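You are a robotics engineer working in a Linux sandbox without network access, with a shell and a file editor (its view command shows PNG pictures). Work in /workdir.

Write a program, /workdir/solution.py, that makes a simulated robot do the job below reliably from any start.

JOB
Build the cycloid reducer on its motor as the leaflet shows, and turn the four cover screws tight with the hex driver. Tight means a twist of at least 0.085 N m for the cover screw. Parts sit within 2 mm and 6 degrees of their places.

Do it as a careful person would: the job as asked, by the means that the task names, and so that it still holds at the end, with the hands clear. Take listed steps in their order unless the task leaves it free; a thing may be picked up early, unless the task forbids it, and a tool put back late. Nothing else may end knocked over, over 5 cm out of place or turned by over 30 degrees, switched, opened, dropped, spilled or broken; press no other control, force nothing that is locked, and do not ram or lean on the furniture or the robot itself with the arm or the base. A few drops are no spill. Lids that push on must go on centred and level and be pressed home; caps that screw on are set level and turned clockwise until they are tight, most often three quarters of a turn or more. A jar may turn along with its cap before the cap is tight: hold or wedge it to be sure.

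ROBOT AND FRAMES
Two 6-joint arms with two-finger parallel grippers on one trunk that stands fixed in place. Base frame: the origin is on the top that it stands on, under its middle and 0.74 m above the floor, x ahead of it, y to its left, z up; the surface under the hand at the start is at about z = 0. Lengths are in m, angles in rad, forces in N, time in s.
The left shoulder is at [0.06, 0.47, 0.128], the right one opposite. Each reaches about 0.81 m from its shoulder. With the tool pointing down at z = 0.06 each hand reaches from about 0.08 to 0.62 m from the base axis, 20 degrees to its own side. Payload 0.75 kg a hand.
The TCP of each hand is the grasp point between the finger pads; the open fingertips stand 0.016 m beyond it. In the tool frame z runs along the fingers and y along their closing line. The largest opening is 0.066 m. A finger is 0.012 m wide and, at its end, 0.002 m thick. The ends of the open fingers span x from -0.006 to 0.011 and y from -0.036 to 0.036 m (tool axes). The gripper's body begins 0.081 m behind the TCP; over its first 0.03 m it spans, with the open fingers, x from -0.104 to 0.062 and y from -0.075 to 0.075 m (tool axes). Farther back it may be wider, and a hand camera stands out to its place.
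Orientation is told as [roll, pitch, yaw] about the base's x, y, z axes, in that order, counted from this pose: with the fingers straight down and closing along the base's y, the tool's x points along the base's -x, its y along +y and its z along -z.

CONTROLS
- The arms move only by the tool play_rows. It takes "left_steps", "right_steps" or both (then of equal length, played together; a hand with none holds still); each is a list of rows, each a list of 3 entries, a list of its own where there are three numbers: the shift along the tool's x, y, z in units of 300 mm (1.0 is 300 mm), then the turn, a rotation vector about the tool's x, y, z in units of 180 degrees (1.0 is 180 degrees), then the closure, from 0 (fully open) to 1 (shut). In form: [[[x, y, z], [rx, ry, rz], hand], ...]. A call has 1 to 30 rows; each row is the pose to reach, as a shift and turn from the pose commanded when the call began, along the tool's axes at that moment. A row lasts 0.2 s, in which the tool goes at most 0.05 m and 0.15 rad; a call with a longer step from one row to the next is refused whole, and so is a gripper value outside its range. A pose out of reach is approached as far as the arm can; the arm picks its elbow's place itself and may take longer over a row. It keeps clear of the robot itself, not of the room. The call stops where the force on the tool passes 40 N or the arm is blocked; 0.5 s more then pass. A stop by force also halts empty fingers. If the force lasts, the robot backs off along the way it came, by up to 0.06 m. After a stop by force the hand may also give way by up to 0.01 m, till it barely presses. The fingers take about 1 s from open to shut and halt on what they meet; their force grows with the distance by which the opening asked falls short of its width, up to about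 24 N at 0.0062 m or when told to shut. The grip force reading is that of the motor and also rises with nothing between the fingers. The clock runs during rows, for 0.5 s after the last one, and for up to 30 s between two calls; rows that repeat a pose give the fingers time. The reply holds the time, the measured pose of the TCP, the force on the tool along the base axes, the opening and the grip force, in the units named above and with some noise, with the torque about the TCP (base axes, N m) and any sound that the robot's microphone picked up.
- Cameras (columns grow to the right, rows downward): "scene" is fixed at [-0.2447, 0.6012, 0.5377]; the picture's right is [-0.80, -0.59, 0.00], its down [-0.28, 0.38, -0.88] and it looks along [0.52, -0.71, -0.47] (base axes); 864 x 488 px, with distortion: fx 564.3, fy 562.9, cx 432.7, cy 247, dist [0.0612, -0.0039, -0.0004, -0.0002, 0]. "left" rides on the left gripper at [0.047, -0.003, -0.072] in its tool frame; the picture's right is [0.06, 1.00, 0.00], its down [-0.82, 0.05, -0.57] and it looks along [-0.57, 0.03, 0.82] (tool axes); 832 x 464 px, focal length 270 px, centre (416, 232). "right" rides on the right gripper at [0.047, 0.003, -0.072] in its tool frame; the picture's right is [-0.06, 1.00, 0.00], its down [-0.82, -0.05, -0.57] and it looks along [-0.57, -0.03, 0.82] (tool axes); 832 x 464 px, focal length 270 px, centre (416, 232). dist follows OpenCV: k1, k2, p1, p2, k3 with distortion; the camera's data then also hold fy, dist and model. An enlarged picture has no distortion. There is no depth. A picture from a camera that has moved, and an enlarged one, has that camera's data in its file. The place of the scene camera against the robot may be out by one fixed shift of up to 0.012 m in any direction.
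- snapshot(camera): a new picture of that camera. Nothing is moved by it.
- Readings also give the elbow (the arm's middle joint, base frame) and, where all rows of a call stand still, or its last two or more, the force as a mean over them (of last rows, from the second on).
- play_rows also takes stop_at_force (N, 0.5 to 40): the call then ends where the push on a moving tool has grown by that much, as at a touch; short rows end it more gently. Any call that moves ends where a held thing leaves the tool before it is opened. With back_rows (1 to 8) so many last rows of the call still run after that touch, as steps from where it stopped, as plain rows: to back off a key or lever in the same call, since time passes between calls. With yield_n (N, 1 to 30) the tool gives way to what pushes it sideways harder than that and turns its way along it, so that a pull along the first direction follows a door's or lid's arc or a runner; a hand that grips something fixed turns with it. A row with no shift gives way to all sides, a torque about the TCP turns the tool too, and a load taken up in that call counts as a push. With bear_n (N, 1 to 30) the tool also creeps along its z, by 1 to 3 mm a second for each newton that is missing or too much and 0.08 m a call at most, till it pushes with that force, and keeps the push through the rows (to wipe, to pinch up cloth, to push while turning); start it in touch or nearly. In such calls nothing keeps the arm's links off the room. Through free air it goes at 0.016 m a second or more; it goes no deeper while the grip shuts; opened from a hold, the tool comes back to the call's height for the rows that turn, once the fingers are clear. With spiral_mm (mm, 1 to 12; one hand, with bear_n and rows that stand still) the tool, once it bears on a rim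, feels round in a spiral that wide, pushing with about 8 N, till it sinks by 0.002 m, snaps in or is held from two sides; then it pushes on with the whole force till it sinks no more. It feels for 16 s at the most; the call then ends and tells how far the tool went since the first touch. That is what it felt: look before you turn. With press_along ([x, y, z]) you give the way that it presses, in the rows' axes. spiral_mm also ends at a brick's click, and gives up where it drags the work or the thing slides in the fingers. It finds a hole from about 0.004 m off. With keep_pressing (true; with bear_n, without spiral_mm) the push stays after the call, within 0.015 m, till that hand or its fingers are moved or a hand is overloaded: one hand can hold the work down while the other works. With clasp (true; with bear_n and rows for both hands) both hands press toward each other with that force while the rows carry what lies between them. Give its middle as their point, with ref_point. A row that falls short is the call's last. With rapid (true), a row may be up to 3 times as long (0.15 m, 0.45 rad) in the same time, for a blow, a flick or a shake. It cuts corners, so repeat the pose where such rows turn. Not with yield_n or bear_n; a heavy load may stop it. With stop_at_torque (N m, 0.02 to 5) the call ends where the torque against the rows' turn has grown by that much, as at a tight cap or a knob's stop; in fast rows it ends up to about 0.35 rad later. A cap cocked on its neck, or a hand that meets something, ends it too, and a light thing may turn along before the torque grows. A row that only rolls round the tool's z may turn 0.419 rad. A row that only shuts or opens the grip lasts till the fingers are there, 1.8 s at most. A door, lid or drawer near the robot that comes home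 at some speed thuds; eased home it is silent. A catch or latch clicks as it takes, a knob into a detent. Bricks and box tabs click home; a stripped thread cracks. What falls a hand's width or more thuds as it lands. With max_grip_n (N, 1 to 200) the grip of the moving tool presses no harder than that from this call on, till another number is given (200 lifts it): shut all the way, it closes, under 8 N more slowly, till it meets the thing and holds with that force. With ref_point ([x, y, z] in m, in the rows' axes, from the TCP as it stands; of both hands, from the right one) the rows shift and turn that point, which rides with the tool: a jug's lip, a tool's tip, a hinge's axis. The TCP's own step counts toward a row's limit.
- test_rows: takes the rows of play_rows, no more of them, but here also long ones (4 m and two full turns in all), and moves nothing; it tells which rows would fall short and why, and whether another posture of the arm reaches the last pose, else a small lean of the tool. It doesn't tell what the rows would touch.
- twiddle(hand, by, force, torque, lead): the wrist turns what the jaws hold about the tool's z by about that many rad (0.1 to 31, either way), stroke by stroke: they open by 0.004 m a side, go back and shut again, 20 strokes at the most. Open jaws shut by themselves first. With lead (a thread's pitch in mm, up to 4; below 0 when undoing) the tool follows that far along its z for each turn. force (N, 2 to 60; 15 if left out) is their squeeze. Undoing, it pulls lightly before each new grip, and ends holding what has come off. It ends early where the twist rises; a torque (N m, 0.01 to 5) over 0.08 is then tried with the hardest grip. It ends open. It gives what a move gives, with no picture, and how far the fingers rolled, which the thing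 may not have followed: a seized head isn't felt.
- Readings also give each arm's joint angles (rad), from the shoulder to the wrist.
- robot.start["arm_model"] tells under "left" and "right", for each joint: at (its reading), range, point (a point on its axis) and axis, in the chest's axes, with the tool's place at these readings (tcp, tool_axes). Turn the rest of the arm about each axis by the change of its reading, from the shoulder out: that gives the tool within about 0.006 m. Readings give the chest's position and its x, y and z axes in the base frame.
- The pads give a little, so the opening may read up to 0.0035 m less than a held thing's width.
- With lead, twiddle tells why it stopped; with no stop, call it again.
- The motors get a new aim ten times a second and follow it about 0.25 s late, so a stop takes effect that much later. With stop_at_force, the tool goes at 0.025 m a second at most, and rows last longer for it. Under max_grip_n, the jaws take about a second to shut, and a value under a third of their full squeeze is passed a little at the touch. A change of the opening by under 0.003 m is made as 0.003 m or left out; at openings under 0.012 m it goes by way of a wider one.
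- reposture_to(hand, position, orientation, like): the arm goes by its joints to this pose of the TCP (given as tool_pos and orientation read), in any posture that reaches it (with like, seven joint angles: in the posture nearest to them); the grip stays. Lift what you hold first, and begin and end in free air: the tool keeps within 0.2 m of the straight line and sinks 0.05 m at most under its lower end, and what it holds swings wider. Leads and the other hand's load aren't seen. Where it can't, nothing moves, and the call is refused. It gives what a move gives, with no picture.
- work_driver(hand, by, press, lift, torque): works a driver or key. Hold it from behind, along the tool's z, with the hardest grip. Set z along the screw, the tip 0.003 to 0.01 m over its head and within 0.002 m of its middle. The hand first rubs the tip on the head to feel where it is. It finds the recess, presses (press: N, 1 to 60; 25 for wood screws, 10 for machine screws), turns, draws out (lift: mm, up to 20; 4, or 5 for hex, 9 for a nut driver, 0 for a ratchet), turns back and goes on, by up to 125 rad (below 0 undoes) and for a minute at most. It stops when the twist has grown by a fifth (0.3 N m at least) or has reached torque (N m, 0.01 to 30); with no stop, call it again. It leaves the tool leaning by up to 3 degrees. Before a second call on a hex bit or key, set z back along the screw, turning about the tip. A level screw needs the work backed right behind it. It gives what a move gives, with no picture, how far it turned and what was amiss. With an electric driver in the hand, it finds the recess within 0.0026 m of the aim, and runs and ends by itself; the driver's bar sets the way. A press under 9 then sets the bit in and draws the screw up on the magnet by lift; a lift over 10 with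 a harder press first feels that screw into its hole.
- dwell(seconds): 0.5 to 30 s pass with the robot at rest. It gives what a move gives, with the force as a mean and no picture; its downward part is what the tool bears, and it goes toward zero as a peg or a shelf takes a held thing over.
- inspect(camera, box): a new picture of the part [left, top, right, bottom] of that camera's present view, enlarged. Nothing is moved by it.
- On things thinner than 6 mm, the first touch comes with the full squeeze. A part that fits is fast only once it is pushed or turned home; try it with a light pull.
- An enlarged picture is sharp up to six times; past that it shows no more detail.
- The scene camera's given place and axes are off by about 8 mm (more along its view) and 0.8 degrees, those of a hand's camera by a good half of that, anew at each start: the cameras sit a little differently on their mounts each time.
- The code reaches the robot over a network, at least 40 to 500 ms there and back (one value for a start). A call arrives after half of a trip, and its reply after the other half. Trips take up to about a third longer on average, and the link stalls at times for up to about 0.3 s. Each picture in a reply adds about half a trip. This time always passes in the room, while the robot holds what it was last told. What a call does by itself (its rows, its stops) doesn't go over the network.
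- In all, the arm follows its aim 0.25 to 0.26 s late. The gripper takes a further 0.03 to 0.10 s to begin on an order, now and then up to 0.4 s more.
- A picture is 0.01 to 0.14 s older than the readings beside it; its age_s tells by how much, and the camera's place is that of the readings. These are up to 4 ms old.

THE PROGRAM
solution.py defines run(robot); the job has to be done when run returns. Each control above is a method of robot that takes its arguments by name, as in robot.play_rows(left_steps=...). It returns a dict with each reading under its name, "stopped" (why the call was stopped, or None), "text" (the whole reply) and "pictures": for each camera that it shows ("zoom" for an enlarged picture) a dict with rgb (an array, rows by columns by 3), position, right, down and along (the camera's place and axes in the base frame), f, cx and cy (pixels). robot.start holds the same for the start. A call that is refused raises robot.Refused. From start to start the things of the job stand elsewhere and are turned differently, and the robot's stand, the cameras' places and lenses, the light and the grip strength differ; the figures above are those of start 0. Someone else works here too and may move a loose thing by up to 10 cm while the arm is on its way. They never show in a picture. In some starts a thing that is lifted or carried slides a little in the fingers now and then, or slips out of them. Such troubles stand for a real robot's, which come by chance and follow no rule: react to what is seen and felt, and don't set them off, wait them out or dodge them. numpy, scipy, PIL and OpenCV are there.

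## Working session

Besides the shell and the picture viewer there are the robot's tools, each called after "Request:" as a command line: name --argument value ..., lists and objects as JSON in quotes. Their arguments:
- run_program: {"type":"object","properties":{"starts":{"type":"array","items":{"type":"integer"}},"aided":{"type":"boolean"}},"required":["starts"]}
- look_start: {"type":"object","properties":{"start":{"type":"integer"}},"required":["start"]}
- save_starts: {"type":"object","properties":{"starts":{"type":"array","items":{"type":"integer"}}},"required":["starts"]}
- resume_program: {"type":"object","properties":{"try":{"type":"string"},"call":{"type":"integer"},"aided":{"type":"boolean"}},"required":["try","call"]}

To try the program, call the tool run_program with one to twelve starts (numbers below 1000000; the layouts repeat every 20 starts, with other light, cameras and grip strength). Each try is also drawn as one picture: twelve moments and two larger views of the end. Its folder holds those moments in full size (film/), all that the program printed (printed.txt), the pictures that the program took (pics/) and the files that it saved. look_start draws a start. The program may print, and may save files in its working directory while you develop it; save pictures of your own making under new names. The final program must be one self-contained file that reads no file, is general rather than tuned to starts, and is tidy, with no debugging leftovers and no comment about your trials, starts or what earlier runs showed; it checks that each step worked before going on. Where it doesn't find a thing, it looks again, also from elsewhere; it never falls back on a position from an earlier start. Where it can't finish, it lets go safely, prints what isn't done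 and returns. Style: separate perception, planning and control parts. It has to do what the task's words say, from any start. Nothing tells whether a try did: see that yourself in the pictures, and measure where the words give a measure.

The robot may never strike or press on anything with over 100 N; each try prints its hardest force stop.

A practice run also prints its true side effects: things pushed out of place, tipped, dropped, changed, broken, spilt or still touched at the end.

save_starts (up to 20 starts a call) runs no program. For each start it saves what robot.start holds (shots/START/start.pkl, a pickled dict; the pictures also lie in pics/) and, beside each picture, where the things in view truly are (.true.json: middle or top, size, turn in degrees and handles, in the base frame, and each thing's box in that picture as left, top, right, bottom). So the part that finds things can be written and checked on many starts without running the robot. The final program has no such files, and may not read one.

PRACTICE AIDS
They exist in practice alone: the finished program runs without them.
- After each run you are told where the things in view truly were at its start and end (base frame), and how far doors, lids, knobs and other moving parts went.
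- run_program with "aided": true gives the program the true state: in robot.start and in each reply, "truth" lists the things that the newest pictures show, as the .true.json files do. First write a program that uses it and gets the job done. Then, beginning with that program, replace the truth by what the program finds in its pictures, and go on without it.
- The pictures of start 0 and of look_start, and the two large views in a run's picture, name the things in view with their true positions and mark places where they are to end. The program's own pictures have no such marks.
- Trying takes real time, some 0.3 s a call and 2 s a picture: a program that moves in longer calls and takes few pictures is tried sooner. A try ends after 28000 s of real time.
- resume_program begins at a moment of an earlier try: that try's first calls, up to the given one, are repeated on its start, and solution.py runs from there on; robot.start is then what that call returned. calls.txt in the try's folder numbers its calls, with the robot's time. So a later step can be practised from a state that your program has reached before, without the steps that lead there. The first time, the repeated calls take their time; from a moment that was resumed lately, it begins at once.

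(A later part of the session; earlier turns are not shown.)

```bash
cd /workdir && cat src/i_drive.py src/e4_drive.py
```

```text
# ======================================================================================
# Control: driving the screws
# ======================================================================================

THREAD_PITCH = 1.0 * MM
SOCKET_DEPTH = 3.6 * MM
SOCKET_PLAY = 4 * DEG
LEAD_IN = 7 * DEG
TIGHT_TORQUE = 0.1
STRAIGHTEN = 0.6


class Socket:
    """The socket in a screw's head: where its rim is, the yaw at which the bit fits, and how far it has yet to sink."""

    def __init__(self, top, yaw, left):
        self.top, self.yaw, self.left = top, yaw, left

    @property
    def nearly_down(self):
        return self.left < 0.0017

    def follow(self, yaw):
        """Takes in that the screw was turned to this yaw."""
        sunk = (self.yaw - yaw) / (2 * math.pi) * THREAD_PITCH
        self.top, self.yaw, self.left = self.top - sunk * UP, yaw, self.left - sunk

    def wind_back(self, high):
        """Takes for its yaw the greatest one, up to high, at which the bit fits too."""
        self.yaw = high - (high - self.yaw) % SIXTH


class Driver:
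    """Works the hex driver stroke by stroke.  first_hold is how it lay in the hand when it was taken.

    twists are the torques read so far while turning the present screw.
    """

    def __init__(self, cell, scout, fitter):
        self.cell, self.scene, self.scout, self.fitter = cell, cell.scene, scout, fitter
        self.first_hold, self.aim, self.twists = None, None, []

    @property
    def arm(self):
        return next((arm for arm in self.cell.arms if arm.load and arm.load.kind is DRIVER), None)

    @property
    def tip(self):
        return apply(self.arm.hand, self.arm.held[:3, 3])

    def hand_for(self, tip, yaw):
        return pose(tip, rot_z(yaw)) @ inverse(self.arm.held)

    def slipped(self):
        moved = pose_twist(inverse(self.first_hold) @ self.arm.held)
        return norm(moved[3:]) > 8 * DEG or abs(moved[2]) > 0.007

    def span(self, screw):
        return stroke_span(self.scene.obstacles(self.scene.tool), self.arm.chain, self.arm.held, screw.top)

    def guide(self, top, stations, press=0.0, straighten=0.0, **options):
        """Takes the bit through stations, each a yaw and the height (mm) of its tip over a point.

        With straighten, the hand leans so as to undo that share of the driver's slip in the fingers.
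        """
        arm = self.arm
        grasp = inverse(straightened(arm.held, self.first_hold, straighten))
        arm.move([arm.posture(pose(top + height * MM * UP, rot_z(yaw)) @ grasp) for yaw, height in stations],
                 press, arm.held[:3, 3], **options)

    def go_beside(self, point, yaw):
        """Brings the bit next to a point, so that the camera has a free view of it."""
        arm, hand = self.arm, self.hand_for(point, yaw)
        ahead = unit((point - apply(hand, arm.mount[:3, 3])) * (1, 1, 0))
        self.cell.go(arm, arm.posture(shifted(hand, 0.022 * UP - 0.03 * ahead + 0.014 * np.cross(UP, ahead))))
        self.scout.check_hold(arm)

    def poise(self, point, yaw):
        """Brings the bit's tip exactly over a point, and close to it."""
        self.arm.sink(self.hand_for(point, yaw), 0.004)
        self.arm.sought = self.arm.angles

    def equip(self, screws):
        """Sees to it that an arm holds the driver in a way that suits the first of these screws."""
        if self.arm and (self.slipped() or not self.span(screws[0])):
            self.stow()
        if not self.arm:
            tool, heads, arms = self.scene.tool, [screw.top for screw in screws], self.cell.arms
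            self.scout.observe(sorted(arms, key=lambda arm: norm(arm.chain.shoulder - tool.middle)), tool)
            plan = plan_driver(self.scene.obstacles(tool), arms, tool.pose, heads, self.cell.setbacks)
            if plan.arm is None:
                raise Trouble("no way to bring the driver to the screw")
            self.first_hold = inverse(plan.grasp.hand)
            self.fitter.take(plan.arm, tool, plan.grasp)
            self.scout.check_hold(plan.arm)
            self.first_hold = plan.arm.held

    def enter_stand(self, mouth, yaw):
        """Sets the bit down on the stand till it finds the hole; gives where that is."""
        arm, aim = self.arm, Aim(0.55 * MM)
        self.cell.go(arm, arm.posture(self.hand_for(mouth + 0.016 * UP, yaw)))
        for _ in range(20):
            shift = aim.shift
            self.poise(mouth + shift, yaw)
            self.guide(mouth + shift, [(yaw, z) for z in (3, 2, 1, 0, -1, -2, -3, -4, -5, -5)])
            if self.tip[2] < mouth[2] - 0.0025:
                return mouth + shift
            aim.learn((shift + self.tip - mouth) / 2, False)
            self.guide(mouth + shift, [(yaw, z) for z in (-1, 3, 7, 11, 16)])
            self.scout.check_hold(arm)
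        raise Trouble("the bit does not find the hole in the stand")

    def stow(self):
        """Puts the driver back into its stand as it stood."""
        arm, tool = self.arm, self.scene.tool
        mouth, yaw = apply(tool.pose, STAND_DEPTH * UP), heading(tool.pose[:3, 0])
        self.go_beside(mouth, yaw)
        fit = fit_hole(arm.look(mouth, 0.02), mouth)
        foot = self.enter_stand(fit.pose[:3, 3] if fit.share > 0.6 else mouth, yaw) - STAND_DEPTH * UP
        if arm.lower(self.hand_for(foot, yaw)) > 0.005:
            raise Trouble("the driver does not go down in its stand")
        self.fitter.release(arm)
        fit = fit_resting(arm.look(tool.middle, DRIVER.size + 0.012), DRIVER, pose(foot, rot_z(yaw)), 0.005, 0.3)
        if fit.share < 0.35:
            raise Trouble("the driver is not to be seen in its stand")
        tool.pose = pose(foot, rot_z(heading(fit.pose[:3, 0])))

    def sight(self, screw, yaw):
        """Measures a screw's head from beside the driver."""
        arm, motor = self.arm, self.scene.fixtures["motor"]
        self.go_beside(screw.top, yaw)
        place = pose([*apply(inverse(motor), screw.top)[:2], TIGHT_HEIGHT])
        tight = self.scout.sight(arm, place)
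        view = arm.look(screw.top, 0.02)
        fit = fit_seated(view, SCREW, tight, np.arange(0, 0.008, 0.0015))
        if fit.share < 0.35:
            raise Trouble("a screw's head is not to be seen")
        left = fit.pose[2, 3] - tight[2, 3]
        screw.pose = motor @ shifted(place, left * UP)
        return Socket(apply(fit.pose, SCREW.height * UP), heading(fit_socket(view, fit.pose).pose[:3, 0]), left)

    def set_bit(self, socket):
        """Presses the bit onto the head, turning it through the socket's play; True if it went in."""
        shift, yaw = self.aim.shift, socket.yaw
        self.poise(socket.top + shift, yaw + LEAD_IN)
        stations = [(yaw + LEAD_IN, z) for z in (3, 1, -1, -2, -2)] + [(yaw + a * DEG, -2) for a in (5, 3, 1, -1, -2)]
        self.guide(socket.top + shift, stations, np.r_[0, 0, 0, 3, 7, [10] * 5])
        felt = self.tip - socket.top
        entered = felt[2] < -0.6 * SOCKET_DEPTH
        self.aim.learn((shift + felt) / 2, entered)
        if entered:
            socket.top = socket.top + 0.4 * (felt[2] + SOCKET_DEPTH) * UP
        else:
            socket.follow(yaw - SOCKET_PLAY)
        return entered

    def resisted(self, opening, move, *args):
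        """Makes a turning move; True if the twist stopped the hand, is well over the usual, or parts the fingers."""
        try:
            move(*args, stop_at_torque=TIGHT_TORQUE)
        except Stopped as stop:
            if "torque" not in str(stop):
                raise
            return True
        if len(self.twists) > 8 and self.arm.twist > max(self.twists[:-3]) + 2 * TIGHT_TORQUE:
            return True
        self.twists.append(self.arm.twist)
        return self.arm.opening > opening + 0.00035

    def turn(self, socket, end, opening):
        """Turns the screw clockwise, by short steps near the end of its thread; True as soon as it resists."""
        start, (step, row) = socket.yaw - 2 * DEG, (0.3, 0.07) if socket.nearly_down else (6, 0.125)
        marks = np.linspace(start, end, math.ceil((start - end) / step) + 1)
        for high, low in zip(marks, marks[1:]):
            stations = [(yaw, -2) for yaw in np.linspace(high, low, math.ceil((high - low) / row) + 1)[1:]]
            socket.follow(low + SOCKET_PLAY)
            if self.resisted(opening, self.guide, socket.top + self.aim.shift, stations, 6, STRAIGHTEN):
                return True
        return False

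    def still_resists(self, opening):
        """Eases off and tries the screw again."""
        arm, tip = self.arm, self.tip
        arm.nudge([turned(pose(-0.002 * UP), tip, a * DEG * UP) for a in (3, 6, 6)])
        steps = [turned(pose(), tip, -a * DEG * UP) for a in range(2, 15, 2)]
        return any(self.resisted(opening, arm.nudge, steps) for _ in range(2))

    def withdraw(self):
        """Takes the twist off the bit and lifts it out of the socket."""
        arm, tip = self.arm, self.tip
        arm.nudge([turned(pose(z * MM * UP), tip, 8 * DEG * UP) for z in (0, 0, 0, 4, 8, 12, 18, 26, 35)])
        arm.renew_aim()
        self.scout.check_hold(arm)

    def return_stroke(self, socket, high):
        """Draws the bit out of the socket and takes it back to where the next stroke begins."""
        start = socket.yaw
        socket.wind_back(high)
        back = np.linspace(start, socket.yaw + LEAD_IN, math.ceil((socket.yaw - start) / 0.135) + 2)
        stations = [(start, z) for z in (-2, -2, 2, 6, 10, 14)] + [(yaw, 15) for yaw in back]
        self.guide(socket.top + self.aim.shift, stations, np.r_[4, np.zeros(len(stations) - 1)], STRAIGHTEN)
        self.scout.check_hold(self.arm)

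    def work(self, socket, low, high):
        """Makes strokes between these yaws for as long as that goes well; True once the screw holds fast."""
        arm, misses = self.arm, 0
        socket.wind_back(high)
        self.cell.go(arm, arm.posture(self.hand_for(socket.top + 0.016 * UP, socket.yaw + LEAD_IN)))
        for _ in range(45):
            opening = arm.opening
            misses = 0 if self.set_bit(socket) else misses + 1
            if not misses and self.turn(socket, low, opening):
                fast = self.still_resists(opening)
                self.withdraw()
                return fast
            self.return_stroke(socket, high)
            if misses == 2 or self.slipped():
                break
        return False

    def tighten(self, screws):
        """Turns the first of these screws till it holds fast and its head is seen to be down."""
        screw, self.aim, self.twists = screws[0], Aim(0.8 * MM), []
        for _ in range(30):
            self.equip(screws)
            span = self.span(screw)
            if not span:
                raise Trouble("no room to turn the driver")
            if self.work(self.sight(screw, span[1]), *span) and self.sight(screw, span[1]).nearly_down:
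                screw.tight = True
                return
        raise Trouble("a screw does not get tight")


# ======================================================================================
# Planning: the driver's grasp and its strokes
# ======================================================================================

SIXTH = 60 * DEG


def driver_grasp(yaw, lean):
    """The hand in the driver's frame, on two flats of the handle, with the camera on the lower side."""
    rotation = hand_rotation(yaw, -lean)
    return pose(DRIVER.hold * UP - rotation @ HANDLE_PAD, rotation)


def straightened(held, straight, share):
    """The driver's pose in the hand, swung part of the way back to a former direction about the fingers' hold."""
    return turned(held, HANDLE_PAD, share * rot_vector(turn_onto(held[:3, 2], straight[:3, 2])))


def stroke_span(obstacles, chain, held, head):
    """The least and the greatest yaw of the widest stroke that the arm can make on this screw head, or None."""
    yaws = np.arange(120) * 6 * DEG
    postures = []
    for yaw in yaws[:60]:
        low, high = (chain.reach(pose(head + lift * UP, rot_z(yaw)) @ inverse(held)) for lift in (-0.004, 0.012))
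        easy = max(strain(chain, low), strain(chain, high)) < 1.5
        postures.append(low if easy and obstacles.arm_gap(chain, low, DRIVER.width) > 0.012 else None)
    best, first = (0.0, 0.0), 0
    for k, (before, here) in enumerate(zip(postures * 2, (postures * 2)[1:]), 1):
        if before is None or here is None or np.abs(here - before).max() > 0.3:
            first = k
        best = max(best, (yaws[first], yaws[k]), key=lambda span: span[1] - span[0])
    sixths = min(int((best[1] - best[0] - 14 * DEG) // SIXTH), 4)
    return tuple(sum(best) / 2 + way * (sixths * SIXTH + 5 * DEG) / 2 for way in (-1, 1)) if sixths > 0 else None


def plan_driver(obstacles, arms, placement, heads, setbacks):
    """The arm and grasp that serve the first of these screw heads, and the others as well as may be."""
    best = Plan()
    for arm in arms:
        for lean in np.array([15, 24, 30, 35, 39]) * DEG:
            hands = [driver_grasp(k * SIXTH, lean) for k in range(6)]
            costs = [approach_cost(obstacles, arm.chain, placement @ hand, DRIVER.width + PLAY, 0.07)
                     + setback_cost(setbacks, arm, placement @ hand) for hand in hands]
            if min(costs) < math.inf:
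                hand = hands[np.argmin(costs)]
                strokes = [stroke_span(obstacles, arm.chain, inverse(hand), head) for head in heads]
                cost = min(costs) + sum(2 * (1 + lean) / (span[1] - span[0]) if span else 4 for span in strokes)
                if strokes[0] and cost < best.cost:
                    best = Plan(cost, arm, Grasp(hand, DRIVER.width, 0.0))
    return best
```

```bash
cd /workdir && cat src/g_cell.py src/z_run.py src/e2_scene.py
```

```text
# ======================================================================================
# Control: both arms in the scene, and going to look at things
# ======================================================================================


class Cell:
    """Both arms, what they know of the scene, and the hand poses at which something went wrong."""

    def __init__(self, robot):
        self.arms = [Arm(robot, "left"), Arm(robot, "right")]
        self.scene, self.setbacks, self.active = Scene(), [], self.arms[0]

    def planner(self, thing):
        return Planner(self.scene, self.arms, thing, self.setbacks)

    def park(self, arm):
        if not arm.parked:
            self.active = arm
            home = pose([0.3, 0.44 * arm.chain.outward, 0.32], hand_rotation(0))
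            arm.travel(self.scene.obstacles(arm.load), arm.posture(home))
            arm.parked = True

    def go(self, arm, angles):
        """Takes one arm to these joint angles, with the other out of its way."""
        self.park(self.arms[arm is self.arms[0]])
        self.active = arm
        arm.travel(self.scene.obstacles(arm.load), angles)


class Scout:
    """Takes the cameras to where they see what is needed, and keeps the scene up to date."""

    WIDE = [187, 0, 645, 255.4]
    FAR_VIEWS = [(0, -0.2, 0.27), (0.8, -0.1, 0.27), (-0.8, -0.1, 0.27), (0, -0.5, 0.29)]
    NEAR_VIEWS = [(0, -0.6, 0.19), (0.7, -0.5, 0.2), (1.2, -0.6, 0.19), (1.6, 0, 0.19), (0.5, 0.3, 0.2), (0, 0, 0.17),
                  (-0.5, 0.3, 0.2), (-1.6, 0, 0.19), (-1.2, -0.6, 0.19), (-0.7, -0.5, 0.2)]

    def __init__(self, cell):
        self.cell, self.scene = cell, cell.scene
        self.calibration = Calibration([arm.chain for arm in cell.arms])
        self.surveys = 0

    def survey(self):
        """Pictures of the whole bench, each time from other places, as (arm, joint angles, view)."""
        aside, self.surveys = (0, 0.06, -0.03, 0.12)[self.surveys % 4], self.surveys + 1
        shots = []
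        for arm in sorted(self.cell.arms, key=lambda arm: arm.parked):
            for angles in survey_postures(arm.chain, aside):
                self.cell.go(arm, angles)
                arm.grip(FULL_OPENING)
                view = arm.picture(self.WIDE)
                shots.append((arm, arm.angles, view))
        return shots

    @staticmethod
    def views(shots):
        """The views, placed by what is known of the arms by now."""
        for arm, angles, view in shots:
            view.camera = arm.chain.true_hand(angles) @ arm.mount
        return [view for _, _, view in shots]

    def find_mount(self, arm):
        for x, y in ((0.3, 0.44), (0.24, 0.3), (0.34, 0.34), (0.2, 0.2), (0.3, 0.2)):
            self.cell.go(arm, arm.posture(pose([x, y * arm.chain.outward, 0.32], hand_rotation(0, 0.15))))
            if arm.find_mount():
                return
        raise Trouble("the %s camera doesn't make out its fingers" % arm.side)

    def calibrate(self, arm, motor, vantages):
        """Looks at the motor, believed to be at this pose, from several sides; tells how often it was made out."""
        shape, obstacles, before = motor_shape(), self.scene.obstacles(), self.calibration.count(arm.chain)
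        for yaw, pitch, distance in vantages:
            rotation = hand_rotation(heading(motor[:3, 3] - arm.chain.shoulder) + yaw, pitch)
            angles = vantage(arm.chain, arm.mount, motor[:3, 3], rotation, distance)
            if strain(arm.chain, angles) < 0.5 and obstacles.arm_gap(arm.chain, angles, FULL_OPENING) > 0.015:
                self.cell.go(arm, angles)
                reach, sweep = ((0.055, 6.2), (0.02, 0.2), (0.008, 0.1))[min(self.calibration.count(arm.chain), 2)]
                view = arm.look(motor[:3, 3], 0.067 + reach)
                fit = fit_motor(view, shape, motor, reach, sweep)
                if fit.share > 0.45:
                    self.calibration.add(arm.chain, arm.angles, fit)
                    motor = self.calibration.motor
        return self.calibration.count(arm.chain) - before

    def get_bearings(self):
        """Finds the cameras' seats, the arms' errors, the fixtures and the parts."""
        arms = self.cell.arms
        for arm in arms:
            self.find_mount(arm)
        for _ in range(4):
            shots = self.survey()
            for _, place in spot(self.views(shots), "motor")[:2]:
                for arm in sorted(arms, key=lambda arm: arm.parked):
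                    if self.calibration.count(arm.chain) < 2:
                        known = self.calibration.motor
                        self.calibrate(arm, shifted(place, PLATE_HEIGHT * UP) if known is None else known, self.FAR_VIEWS)
            if all(self.calibration.count(arm.chain) for arm in arms) and self.scene.find_fixtures(self.views(shots)):
                break
        else:
            raise Trouble("the motor, the driver, the rack or the leaflet was not found")
        self.scene.fixtures["motor"] = self.calibration.motor
        if not all([self.calibrate(arm, self.calibration.motor, self.NEAR_VIEWS) for arm in arms]):
            raise Trouble("the motor was not made out from close by")
        self.scene.fixtures["motor"] = self.calibration.motor
        self.scene.find_fixtures(self.views(shots))
        self.scene.find_parts(self.views(shots))

    def face(self, arms, point, distance, pitches):
        """Takes the first of these arms that can see the point to where it does."""
        for arm in arms:
            angles = choose_vantage(self.scene.obstacles(), arm, point, distance, pitches, self.cell.setbacks)
            if angles is not None:
                self.cell.go(arm, angles)
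                arm.grip(FULL_OPENING)
                return arm
        raise Trouble("no clear view of [%.2f, %.2f]" % tuple(point[:2]))

    def observe(self, arms, thing):
        """Measures the pose of a thing that rests somewhere."""
        kind = thing.kind
        pitches = (-0.75, -0.6, -0.45) if kind in (FLANGE, DRIVER) else (0, -0.2, 0.2, -0.4, 0.4, -0.6)
        top = apply(thing.pose, kind.points)[:, 2].max()
        arm = self.face(arms, np.array([*thing.middle[:2], top + MM]), 0.13 + 1.2 * min(kind.size, 0.05), pitches)
        fit = fit_fallen(arm.look(thing.middle, kind.size + 0.014), kind, thing.pose, 0.012)
        if fit.share < 0.55:
            raise Trouble("the %s is not where it was seen" % kind.name)
        thing.pose = shifted(fit.pose, max(-apply(fit.pose, kind.points)[:, 2].min(), 0) * UP)

    def check_hold(self, arm):
        """Measures how the load lies in the fingers."""
        kind = arm.load.kind
        view = arm.look(apply(arm.hand @ arm.held, kind.middle), kind.size + 0.008)
        for play in (1, 2.5):
            fit = fit_held(view, kind, arm.hand, arm.held, play)
            if fit.share > (0.6 if kind is DRIVER else 0.7):
                break
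        if fit.share < (0.42 if kind is FLANGE else 0.5):
            raise Trouble("the %s does not lie in the fingers as it should" % kind.name)
        arm.held = inverse(arm.hand) @ fit.pose

    def sight(self, arm, seat):
        """The pose of a seat on the motor, as this arm finds it in its present posture."""
        motor = self.scene.fixtures["motor"]
        view = arm.look(apply(motor, seat[:3, 3]), 0.055)
        for block in placed(arm.load.kind.slabs, arm.hand @ arm.held) if arm.load else ():
            view.block(view.project(slab_points([block])), view.f / 100)
        fit = fit_assembly(view, self.scene.assembly(), motor)
        return (fit.pose if fit.share > 0.4 and fit.count > 100 else motor) @ seat


# ======================================================================================
# The job
# ======================================================================================


class Job:
    def __init__(self, robot):
        self.robot, self.cell = robot, Cell(robot)
        self.scene, self.scout = self.cell.scene, Scout(self.cell)
        self.fitter = Fitter(self.cell, self.scout)
        self.driver = Driver(self.cell, self.scout, self.fitter)
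        self.unsure, self.cam_true = False, False

    def persist(self, step, tries):
        """Runs a step; after trouble it backs off and tries again."""
        for _ in range(tries):
            try:
                return step()
            except (Trouble, self.robot.Refused) as trouble:
                print("Trying again, since", trouble)
                with contextlib.suppress(Trouble, self.robot.Refused):
                    self.back_off()
        raise Trouble("too many tries")

    def back_off(self):
        """Remembers where it went wrong, and lifts the hand off whatever it touches."""
        arm, self.unsure = self.cell.active, True
        self.cell.setbacks.append((arm, arm.hand))
        if arm.load and arm.opening < 0.6 * arm.load.kind.width:
            self.scene.things.remove(arm.load)
            arm.load = None
        if not arm.load:
            arm.grip(max(arm.opening, FULL_OPENING * (1 - arm.closure)) + PLAY * (arm.closure == 1))
        if arm.hand[2, 3] < 0.25:
            arm.rise(HOVER)

    def empty_hands(self):
        for arm in self.cell.arms:
            if arm is self.driver.arm:
                self.driver.stow()
            elif arm.load:
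                plan = self.cell.planner(arm.load).put_away(arm)
                if plan.arm is None:
                    raise Trouble("no place to set the %s down" % arm.load.kind.name)
                self.fitter.set_down(arm, plan.target)

    def fit_next(self, kind):
        self.empty_hands()
        if self.unsure or not self.scene.loose(kind):
            self.scene.find_parts(self.scout.views(self.scout.survey()))
            self.unsure = False
        if not self.scene.loose(kind):
            raise Trouble("no %s is to be seen" % kind.name)
        self.fitter.fit(self.scene.next_seat(kind))

    def build(self):
        self.persist(self.scout.get_bearings, 3)
        for kind in PARTS:
            while len(self.scene.seated(kind)) < kind.count:
                self.cell.setbacks.clear()
                self.persist(lambda: self.fit_next(kind), 10)
            if kind is DISC and not self.scene.seated(FLANGE):
                with contextlib.suppress(Trouble):
                    self.persist(self.fitter.true_cam, 2)
                    self.cam_true = True
        screws = self.scene.seated(SCREW)
        screws = [screw for screw in screws[::2] + screws[1::2] if not screw.tight]
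        while screws:
            self.cell.setbacks.clear()
            self.persist(lambda: self.driver.tighten(screws), 6)
            screws.pop(0)

    def leave(self):
        self.empty_hands()
        for arm in sorted(self.cell.arms, key=lambda arm: arm is not self.cell.active):
            self.cell.park(arm)

    def undone(self):
        missing = ["%d of %d %s not fitted" % (kind.count - len(self.scene.seated(kind)), kind.count, kind.name)
                   for kind in PARTS if len(self.scene.seated(kind)) < kind.count]
        slack = SCREW.count - sum(screw.tight for screw in self.scene.seated(SCREW))
        return (missing + ["%d screws not tight" % slack] * (slack > 0) + ["the cam not set true"] * (not self.cam_true)
                + ["the %s still in the hand" % arm.load.kind.name for arm in self.cell.arms if arm.load])


def run(robot):
    job = Job(robot)
    with contextlib.suppress(Trouble):
        job.build()
    with contextlib.suppress(Trouble):
        job.persist(job.leave, 4)
    print("Not done: " + "; ".join(job.undone()) if job.undone() else "The reducer is built and its screws are tight.")
# ======================================================================================
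# Planning: what stands where
# ======================================================================================

MOTOR_SLABS = ([slab(-60, -49, 2, (84, 64)), slab(-49, 0, 8, (55, 55)), slab(0, 16, 5), slab(0, 27, 3)]
               + [slab(0, 21, 3, at=at) for at in PINS] + [slab(0, 29, 9, at=at) for at in POSTS])
RACK_SLABS = [slab(0, 16, 0, (80, 12)), slab(0, 4, 0, (91, 12))]
STAND_SLABS = [slab(0, 45, 0, (18, 18)), slab(0, 4, 0, (31, 18))]
LEAFLET_SLABS = [(pose([0.094, 0, 0.121], rot_y(28.5 * DEG)), np.array([0.025, 0.218, 0.154]), 0.0),
                 slab(0, 120, 0, (60, 218), (135, 0))]
UNKNOWN_SLABS = [slab(0, 150, 0, (400, 600), (400, 0)), slab(0, 280, 0, (140, 600), (700, 0))]
ROBOT_SLABS = ([slab(0, 44, 50), slab(0, 102, 36), (pose([-0.093, 0, 0.4], rot_y(-0.3)), np.array([0, 0, 0.33]), 0.02)]
               + [slab(0, high, radius, at=(60, y)) for high, radius in ((24, 110), (104, 86), (155, 54)) for y in (-470, 470)])


STAND_DEPTH = 0.041
TIGHT_HEIGHT = 0.0167
CAM_SEAT = pose([0.003, 0, 0])

# A part's place in the motor's frame.  It may first meet something at entry above there,
# and the fingers have to bring it to within slack.
Seat = collections.namedtuple("Seat", "kind pose entry slack", defaults=(0.0025,))


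def placed(slabs, placement):
    return [(placement @ middle, half, radius) for middle, half, radius in slabs]


class Thing:
    def __init__(self, kind, placement, seated=False):
        self.kind, self.pose, self.seated, self.tight = kind, placement, seated, False

    @property
    def middle(self):
        return apply(self.pose, self.kind.middle)

    @property
    def top(self):
        return apply(self.pose, self.kind.height * UP)

    @property
    def on_motor(self):
        return self.middle[2] > PLATE_HEIGHT


class Scene:
    """The fixtures, by name, and the loose and the fitted things."""

    SLABS = {"motor": MOTOR_SLABS, "rack": RACK_SLABS, "stand": STAND_SLABS, "leaflet": LEAFLET_SLABS,
             "unknown": UNKNOWN_SLABS}

    def __init__(self):
        self.fixtures, self.things, self.tool = {"unknown": pose()}, [], None

    def seated(self, kind):
        return [thing for thing in self.things if thing.kind is kind and thing.seated]

    def loose(self, kind):
        return [thing for thing in self.things if thing.kind is kind and not thing.seated]

    def obstacles(self, without=None, things=True):
        slabs = list(ROBOT_SLABS)
        for name, placement in self.fixtures.items():
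            slabs += placed(self.SLABS[name], placement)
        for thing in self.things if things else ():
            if thing is not without:
                slabs += placed(thing.kind.slabs, thing.pose)
        return Obstacles(slabs)

    def next_seat(self, kind):
        count = len(self.seated(kind))
        if kind is ROLLER:
            return Seat(kind, pose([*PINS[count] * MM, 0]), 0.021)
        if kind is CAM:
            return Seat(kind, CAM_SEAT, 0.027)
        if kind is DISC:
            return Seat(kind, CAM_SEAT @ pose(rotation=rot_z(30 * DEG)), 0.021)
        if kind is FLANGE:
            return Seat(kind, pose(0.0005 * UP, rot_z(30 * DEG)), 0.021)
        if kind is BEARING:
            return Seat(kind, pose(0.022 * UP), 0.029, 0.031)
        if kind is COVER:
            return Seat(kind, pose(0.026 * UP), 0.025, 0.0015)
        return Seat(kind, pose([*POSTS[count] * MM, 0.023]), 0.010)

    def assembly(self):
        """The shape of the motor with what has been fitted to it, screws apart."""
        shape = motor_shape()
        for thing in self.things:
            if thing.seated and thing.kind not in (SCREW, DRIVER):
                shape.add(thing.kind.shape, inverse(self.fixtures["motor"]) @ thing.pose)
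        return shape

    def find_fixtures(self, views):
        """Takes the rack, the leaflet and the driver in its stand from views of the bench; True if all were seen."""
        names = ["rack", "leaflet"]
        found = {name: spot(views, name) for name in [*names, "driver"]}
        if not all(found.values()):
            return False
        self.fixtures.pop("unknown", None)
        self.fixtures.update({name: found[name][0][1] for name in names})
        place = found["driver"][0][1][:3, 3]
        self.fixtures["stand"] = pose(place, self.fixtures["rack"][:3, :3])
        self.tool = Thing(DRIVER, pose(place + 0.004 * UP), seated=True)
        self.things = [self.tool]
        return True

    def find_parts(self, views):
        """Replaces the loose parts by those that the views of the bench show."""
        self.things = [thing for thing in self.things if thing.seated or thing.on_motor]
        cover, fixed = self.obstacles(), self.obstacles(things=False)
        for kind in PARTS:
            missing = kind.count - sum(thing.kind is kind for thing in self.things)
            for _, found in spot(views, kind.name) if missing else ():
                point = found[:3, 3] + 0.007 * UP
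                eyes = [view.camera[:3, 3] for view in views if view.shows(view.project(point))[0]]
                if missing and not all(cover.hides(point, eye) for eye in eyes):
                    self.things.append(Thing(kind, kind.resting(fixed.support(point), heading(found[:3, 0]), kind.tilts[0])))
                    missing -= 1
```

```bash
cd /workdir && cat src/e3_grasp.py src/c3_fit.py
```

```text
# ======================================================================================
# Planning: views and grasps
# ======================================================================================

TIP_CORNERS = np.array([[8.6, 0, 17.0], [-1.25, 0, 16.7]]) * MM
FULL_OPENING = 0.066
PLAY = 0.009
HOVER = 0.035
CLEAR = 0.018

Grasp = collections.namedtuple("Grasp", "hand width cost")
Plan = collections.namedtuple("Plan", "cost arm grasp target", defaults=(math.inf, None, None, None))


class Aim:
    """How far from where it was seen a hole is to be sought, judged by the tries so far.

    reach is how far off the hole's middle a try is still likely to go in.
    """

    STEP = 0.2 * MM
    SHIFTS = np.moveaxis(np.mgrid[-20:21, -20:21, :1][..., 0], 0, 2) * STEP

    def __init__(self, reach):
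        self.reach, self.belief = reach, self.near(0 * UP, 0.8 * MM)

    def near(self, shift, width):
        return np.exp(-0.5 * (np.linalg.norm((self.SHIFTS - shift)[..., :2], axis=2) / width) ** 2)

    @property
    def shift(self):
        return self.SHIFTS.reshape(-1, 3)[gaussian_filter(self.belief, self.reach / self.STEP).argmax()]

    def learn(self, shift, entered):
        chance = 0.8 * self.near(shift, self.reach)
        belief = self.belief * (chance + 0.01 if entered else 1 - chance)
        self.belief = gaussian_filter(belief / belief.sum(), 0.7)


def vantage(chain, mount, point, rotation, distance, off_axis=14 * DEG):
    """The joint angles at which the camera sees the point from this distance, clear of the fingers."""
    sight = mount[:3, 3] + distance * np.array([-math.sin(off_axis), 0, math.cos(off_axis)])
    return chain.reach(pose(point - rotation @ sight, rotation))


def survey_postures(chain, aside):
    """Postures from which one arm's camera covers its half of the bench, moved outward by aside."""
    postures = []
    for x, y, yaw, pitch in ((0.16, 0.22, 0, 0.42), (0.22, 0.22, 0, 0.2), (0.3, 0.22, 0, 0.05), (0.37, 0.22, 0, -0.12),
                             (0.42, 0.22, 0, -0.3), (0.27, 0.16, -1.1, -0.15)):
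        options = (chain.reach(pose([x, (y + aside) * chain.outward, 0.32], hand_rotation(yaw * chain.outward, pitch - less)))
                   for less in (0, 0.08, 0.16, 0.24, 0.32))
        postures += [angles for angles in options if strain(chain, angles) < math.inf][:1]
    return postures


def choose_vantage(obstacles, arm, point, distance, pitches, setbacks):
    """An easy posture from which the arm has a free view of the point, or None."""
    options = []
    for rank, pitch in enumerate(pitches):
        for yaw in YAWS:
            angles = vantage(arm.chain, arm.mount, point, hand_rotation(yaw, pitch), distance)
            if strain(arm.chain, angles) < math.inf:
                cost = strain(arm.chain, angles) + setback_cost(setbacks, arm, arm.chain.true_hand(angles))
                options.append((cost + 0.1 * rank + 0.1 * abs(angles[5]), angles))
    for _, angles in sorted(options, key=lambda option: option[0]):
        eye = apply(arm.chain.true_hand(angles), arm.mount[:3, 3])
        if obstacles.arm_gap(arm.chain, angles, FULL_OPENING) > 0.02 and not obstacles.hides(point, eye):
            return angles
    return None


def tips_below_pad(rotation):
    return ((PAD - TIP_CORNERS) @ rotation.T)[:, 2].max()


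def upright_grasp(kind, yaw, pitch):
    """The hand in the frame of a standing part."""
    rotation = hand_rotation(yaw, pitch)
    return pose((kind.floor + tips_below_pad(rotation)) * UP - rotation @ PAD, rotation)


def grasps(kind, placement, rough):
    """The ways to take a part that rests in this pose.  Rough ones do for moving it but not for fitting it."""
    axis = placement[:3, 2]
    if axis[2] > 0.9:
        pins_in_view = kind is FLANGE and not rough
        pitches = np.array([-24, -30, -36, -46] if pins_in_view else [0, -12, 12, -24, 24, -36, 36, -46]) * DEG
        return [Grasp(upright_grasp(kind, yaw, pitch), kind.width, 0.8 * abs(pitch)) for pitch in pitches for yaw in YAWS]
    floor = apply(placement, kind.points)[:, 2].min()
    ways = [(180, -40, 0.0), (180, -32, 0.4), (180, -46, 0.3), (0, 32, 1.2)]
    if rough:
        ways += [(yaw + flip, pitch, 0.5 * abs(pitch) * DEG + cost) for yaw, cost in ((0, 0), (90, 0.7), (25, 1), (-25, 1))
                 for flip in (0, 180) for pitch in (0, -15, 15, -30, 30, -42)]
    found = []
    for yaw, pitch, cost in ways:
        rotation, lengthwise = hand_rotation(heading(axis) + yaw * DEG, pitch * DEG), yaw % 180 == 90
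        centre = apply(placement, kind.middle if lengthwise else kind.hold * UP)
        pad = np.array([*centre[:2], max(centre[2], floor + 0.3 * MM + tips_below_pad(rotation))])
        pad -= (pad[2] - centre[2]) * math.tan(pitch * DEG) * level(heading(axis) + yaw * DEG)
        width = kind.height if lengthwise else kind.width
        found.append(Grasp(inverse(placement) @ pose(pad - rotation @ PAD, rotation), width, cost))
    return sorted(found, key=lambda grasp: grasp.cost)


def approach_cost(obstacles, chain, hand, opening, rise):
    """How awkward it is to come straight down to this pose from rise above it; inf where it can't be done."""
    cost, postures = 0.0, []
    for lift in (rise, 0, rise / 2):
        postures.append(chain.reach(shifted(hand, lift * UP)))
        cost = max(cost, strain(chain, postures[-1]))
        if cost == math.inf or np.abs(postures[0] - postures[-1]).max() > 0.8:
            return math.inf
    depth = -hand_spheres(round(opening, 3))[:, 2]
    wanted, spare = np.interp(depth, (-0.017, 0.0, 0.08), (0.001, 0.003, 0.007)), math.inf
    for lift in (0.0012, 0.012, rise):
        spare = min(spare, (obstacles.hand_gaps(shifted(hand, lift * UP), opening) / wanted).min())
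        if spare < 0.3:
            return math.inf
    if obstacles.arm_gap(chain, postures[0], opening) < 0.001:
        return math.inf
    return cost + 1.5 * max(0.0, 1.5 - spare) ** 2 + 0.1 * abs(postures[1][3])


class Planner:
    """Chooses arm, grasp and target for moving one thing.  setbacks are (arm, hand pose) that went wrong."""

    def __init__(self, scene, arms, thing, setbacks):
        self.scene, self.arms, self.thing, self.kind, self.setbacks = scene, arms, thing, thing.kind, setbacks
        self.obstacles, self.known = scene.obstacles(thing), {}

    def cost(self, arm, hand, width, rise):
        key = arm.side, width, rise, (hand.round(4) + 0.0).tobytes()
            self.known[key] = approach_cost(self.obstacles, arm.chain, hand, width + PLAY, rise)
            if self.known[key] < math.inf:
                self.known[key] += setback_cost(self.setbacks, arm, hand)

    def best_target(self, arm, grasp, targets, rise, start, bound=math.inf):
        """targets are (extra cost, pose), the cheapest first; start is the posture that the arm comes from."""
        best = Plan(bound)
        for extra, target in targets:
            if extra >= best.cost:
                break
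            cost = extra + self.cost(arm, target @ grasp.hand, grasp.width, rise)
            if cost < best.cost:
                cost += 0.05 * norm(arm.chain.reach(target @ grasp.hand) - start)
                best = min(best, Plan(cost, arm, grasp, target), key=lambda plan: plan.cost)
        return best

    def transfer(self, placement, targets, rise, rough=False, bound=math.inf):
        """The cheapest way from this pose to one of the targets in one grasp; no arm if none is under the bound."""
        best = Plan(bound)
        for grasp in grasps(self.kind, placement, rough):
            if grasp.cost + targets[0][0] >= best.cost:
                break
            for arm in self.arms:
                hand = placement @ grasp.hand
                cost = grasp.cost + self.cost(arm, hand, grasp.width, HOVER)
                if cost < best.cost:
                    plan = self.best_target(arm, grasp, targets, rise, arm.chain.reach(hand), best.cost - cost)
                    best = plan._replace(cost=plan.cost + cost) if plan.arm else best
        return best

    def free_places(self):
        """Places on the bench with room all round, the roomiest first."""
        grid = np.array([(x, y, 0) for x in np.arange(0.1, 0.5, 0.01) for y in np.arange(-0.4, 0.41, 0.01)])
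        room = np.minimum(*(self.obstacles.distances(grid + (0, 0, z)).min(0) + z / 2 for z in (0.002, 0.05)))
        merit = np.minimum(room - self.kind.size, 0.06) - 0.05 * np.linalg.norm(grid - (0.25, 0, 0), axis=1)
        places = []
        while len(places) < 14 and merit.max() > 0.004:
            places.append(grid[merit.argmax()])
            merit[np.linalg.norm(grid - places[-1], axis=1) < 0.07] = -1
        return places

    def resting_poses(self):
        """Poses on the free places that differ from the present one by a turn about the vertical alone."""
        tilt = min(self.kind.tilts, key=lambda tilt: abs(math.cos(tilt) - self.thing.pose[2, 2]))
        own = Rotation.from_matrix(self.thing.pose[:3, :3]).as_euler("ZYZ")[2] if tilt else 0.0
        return [self.kind.resting(place, yaw, tilt) @ pose(rotation=rot_z(own))
                for place in self.free_places() for yaw in YAWS[::2]]

    def relay(self, targets, rise, bound):
        """The cheapest way to a place on the bench from where the thing can go on to one of the targets."""
        stops = [(self.transfer(stop, targets, rise, bound=bound).cost, stop) for stop in self.resting_poses()]
        stops = sorted((stop for stop in stops if stop[0] < bound), key=lambda stop: stop[0])
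        return self.transfer(self.thing.pose, stops, HOVER, True, bound) if stops else Plan()

    def targets(self, seat):
        return [(0.0, seat @ turn) for turn in self.kind.turns()]

    def direct(self, seat, rise):
        return self.transfer(self.thing.pose, self.targets(seat), rise)

    def plan(self, seat, rise):
        """A plan, and whether it ends at the seat."""
        direct = self.direct(seat, rise)
        relay = self.relay(self.targets(seat), rise, min(direct.cost, 12) - 1) if direct.cost > 1.8 else Plan()
        return (relay, False) if relay.arm else (direct, True)

    def put_away(self, arm):
        """Where on the bench this arm can leave the thing that it holds."""
        grasp = Grasp(inverse(arm.held), arm.opening, 0.0)
        return self.best_target(arm, grasp, [(0.0, stop) for stop in self.resting_poses()], HOVER, arm.angles)

    def press(self, targets, opening):
        """How to bring the open fingertips to the level of its top, on either side, with the thing in one of these poses."""
        plans = []
        for pitch in np.array([0, -10, -20]) * DEG:
            rotation = hand_rotation(0, pitch)
            hand = pose(self.kind.height * UP - rotation @ TIP_CORNERS.mean(0), rotation)
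            for arm in self.arms:
                costs = [(approach_cost(self.obstacles, arm.chain, target @ hand, opening, 0.06), target)
                         for target in targets]
                cost, target = min(costs, key=lambda pair: pair[0])
                cost += 3 * abs(pitch) + norm(arm.chain.shoulder - target[:3, 3])
                cost += setback_cost(self.setbacks, arm, target @ hand)
                plans.append(Plan(cost, arm, Grasp(hand, opening, 0.0), target) if cost < math.inf else Plan())
        return min(plans, key=lambda plan: plan.cost)


def setback_cost(setbacks, arm, hand):
    return sum(2.5 * math.exp(-norm(difference(hand, other) / np.repeat((0.06, 0.6), 3)) ** 2)
               for culprit, other in setbacks if culprit is arm)


# ======================================================================================
# Perception: the exact pose of one thing in a close view
# ======================================================================================


def spans(width, step):
    """Values about zero, at most step apart, that cover this width."""
    return np.linspace(-width / 2, width / 2, 1 + 2 * math.ceil(width / 2 / step))


def fit_fingers(view, hand, opening):
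    view.blocked[:] = 0
    guesses = [shifted(hand, depth * unit(hand[:3, 3] - view.camera[:3, 3])) for depth in spans(0.024, 0.004)]
    return locate(view, finger_shape(opening), guesses, 0.02, [0.006] * 3 + [0.009] * 3, 0.7 * MM, 4)


def fit_motor(view, shape, guess, reach, sweep):
    """The bare motor.  Only its pins tell its quarter turns apart, so each quarter of the sweep gets its own fit."""
    sight, fits = unit(guess[:3, 3] - view.camera[:3, 3]), []
    for turns in np.array_split(spans(sweep, 0.06), math.ceil(sweep / 1.6)):
        guesses = [shifted(guess, depth * sight) @ pose(rotation=rot_z(turn))
                   for turn in turns for depth in spans(0.8 * reach, 0.01)]
        fits.append(locate(view, shape, guesses, reach, [0.02] * 3 + [0.1] * 3, 1.5 * MM + reach / 80, 5))
    return max(fits, key=lambda fit: fit.share)


def fit_resting(view, kind, placement, reach, sweep=0.0):
    """A thing that rests near this pose, turned by up to half the sweep about the vertical."""
    middle = apply(placement, kind.middle)
    turns = sweep > 0 or (kind is not FLANGE and (kind.period > 0 or abs(placement[2, 2]) < 0.9))
    guesses = [turned(placement, middle, turn * UP) for turn in spans(sweep, 8 * DEG)]
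    spread = [0.005, 0.005, 0.002, 0.005, 0.005, 0.1 if turns else 0.001]
    return locate(view, kind.shape, guesses, reach, spread, kind.grain, frame=pose(middle))


def fit_fallen(view, kind, placement, reach):
    """A thing that rests near this place in any of the ways that it can."""
    place = np.array([*apply(placement, kind.middle)[:2], apply(placement, kind.points)[:, 2].min()])
    fits = []
    for tilt in kind.tilts:
        sweep = 2 * math.pi if 0.1 < tilt < 3.0 else kind.period
        fits.append(fit_resting(view, kind, kind.resting(place, heading(placement[:3, 0]), tilt), reach, sweep))
        if fits[-1].share > 0.75:
            break
    return max(fits, key=lambda fit: fit.share)


def pin_contrast(view, flange):
    """How much the hue changes across the outlines of the pins of a flange in this pose."""
    points, pixels, normals = visible_edges(view, FLANGE.shape, flange)
    inner, outer = view.sample(pixels + np.array([[[-1.5]], [[1.5]]]) * normals, 1.0)
    step = (outer - inner)[points[:, 2] < 0.016]
    return np.linalg.norm(step - 0.75 * step.mean(1, keepdims=True), axis=1).sum() / (len(step) + 5)


def fit_held(view, kind, hand, held, play=1.0):
    """A thing between the fingers: it can slide along them and turn about their closing line."""
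    pads = hand @ pose(HANDLE_PAD if kind is DRIVER else PAD)
    guesses = [shifted(turned(hand @ held, pads[:3, 3], turn * hand[:3, 1]), depth * hand[:3, 2])
               for turn in spans(0.3 * (play - 1), 0.08) for depth in spans(0.008 * (play - 1), 0.004)]
    spread = [0.002, 0.0007, 0.002, 0.025, 0.06, 0.025]
    if kind is DRIVER:
        guesses = [guess @ pose(rotation=rot_z(turn)) for guess in guesses for turn in spans(0.6 * (play - 1), 0.15)]
        spread = np.array([0.001, 0.0005, 0.001, 0.025, 0.04, 0.025]) * play
    if kind is FLANGE:
        fit = locate(view, kind.shape, guesses, 0.003 * play, spread, kind.grain, frame=pads)
        fit.pose = max((fit.pose @ pose(rotation=rot_z(turn)) for turn in spans(24 * DEG, 0.4 * DEG)),
                       key=lambda placement: pin_contrast(view, placement))
        return fit
    if kind is SCREW:
        view.blocked[:] = 0
        guesses = [turned(guess, pads[:3, 3], turn * hand[:3, 1]) for guess in guesses for turn in spans(0.1, 0.05)]
        return locate(view, held_screw_shape(), guesses, 0.003 * play, spread, 0.3 * MM, 6, pads)
    return locate(view, kind.shape, guesses, 0.003 * play, spread, kind.grain, frame=pads)


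def fit_assembly(view, shape, motor):
    return locate(view, shape, [motor], 0.003, [0.002, 0.002, 0.002, 0.01, 0.01, 0.01], keep=2)


def fit_seated(view, kind, seat, heights, play=0.0004):
    """A thing that is on its seat's axis, within play, but perhaps not down."""
    shape = head_shape() if kind is SCREW else kind.shape
    spread, frame = [play, play, 0.003, 0.02, 0.02, 0.08 if kind.period else 0.001], shifted(seat, kind.middle)
    return max((fit_edges([view], shape, shifted(seat, height * UP), spread, (1.4, 1.0, 0.7, 0.5, 0.35, 0.3), frame)
                for height in heights), key=lambda fit: fit.share)


def fit_hole(view, mouth):
    """The mouth of the hole in the driver's stand, which is at about this point."""
    return locate(view, Shape(0.3).ring(3.4, 0), [pose(mouth)], 0.005, [0.003, 0.003, 0.0002] + [0.002] * 3, 0.3 * MM,
                  level=True)


def cam_twist(view, seat):
    """By how much the cam is turned from this pose, going by where its red ends at the flat of its bore."""
    across, along = np.meshgrid(np.arange(-8.8, -5.6, 0.02) * MM, np.linspace(-2.8, 2.8, 15) * MM)
    colours = view.sample(view.project(apply(seat, np.dstack([across, along, np.full(along.shape, CAM.height)]))))
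    fall = gaussian_filter1d(colours[..., 0] - colours[..., 1], 4, order=1)
    return -math.atan(theilslopes(across[0, fall.argmin(1)], along[:, 0])[0])


def fit_socket(view, screw):
    """How the socket is turned in a screw that has this pose."""
    spread, frame = [0.0001] * 3 + [0.002, 0.002, 0.1], screw @ pose(SCREW.height * UP)
    return max((fit_edges([view], socket_shape(), screw @ pose(rotation=rot_z(turn)), spread, (0.3, 0.2, 0.15, 0.12), frame)
                for turn in np.arange(8) * 7.5 * DEG), key=lambda fit: fit.share)
```

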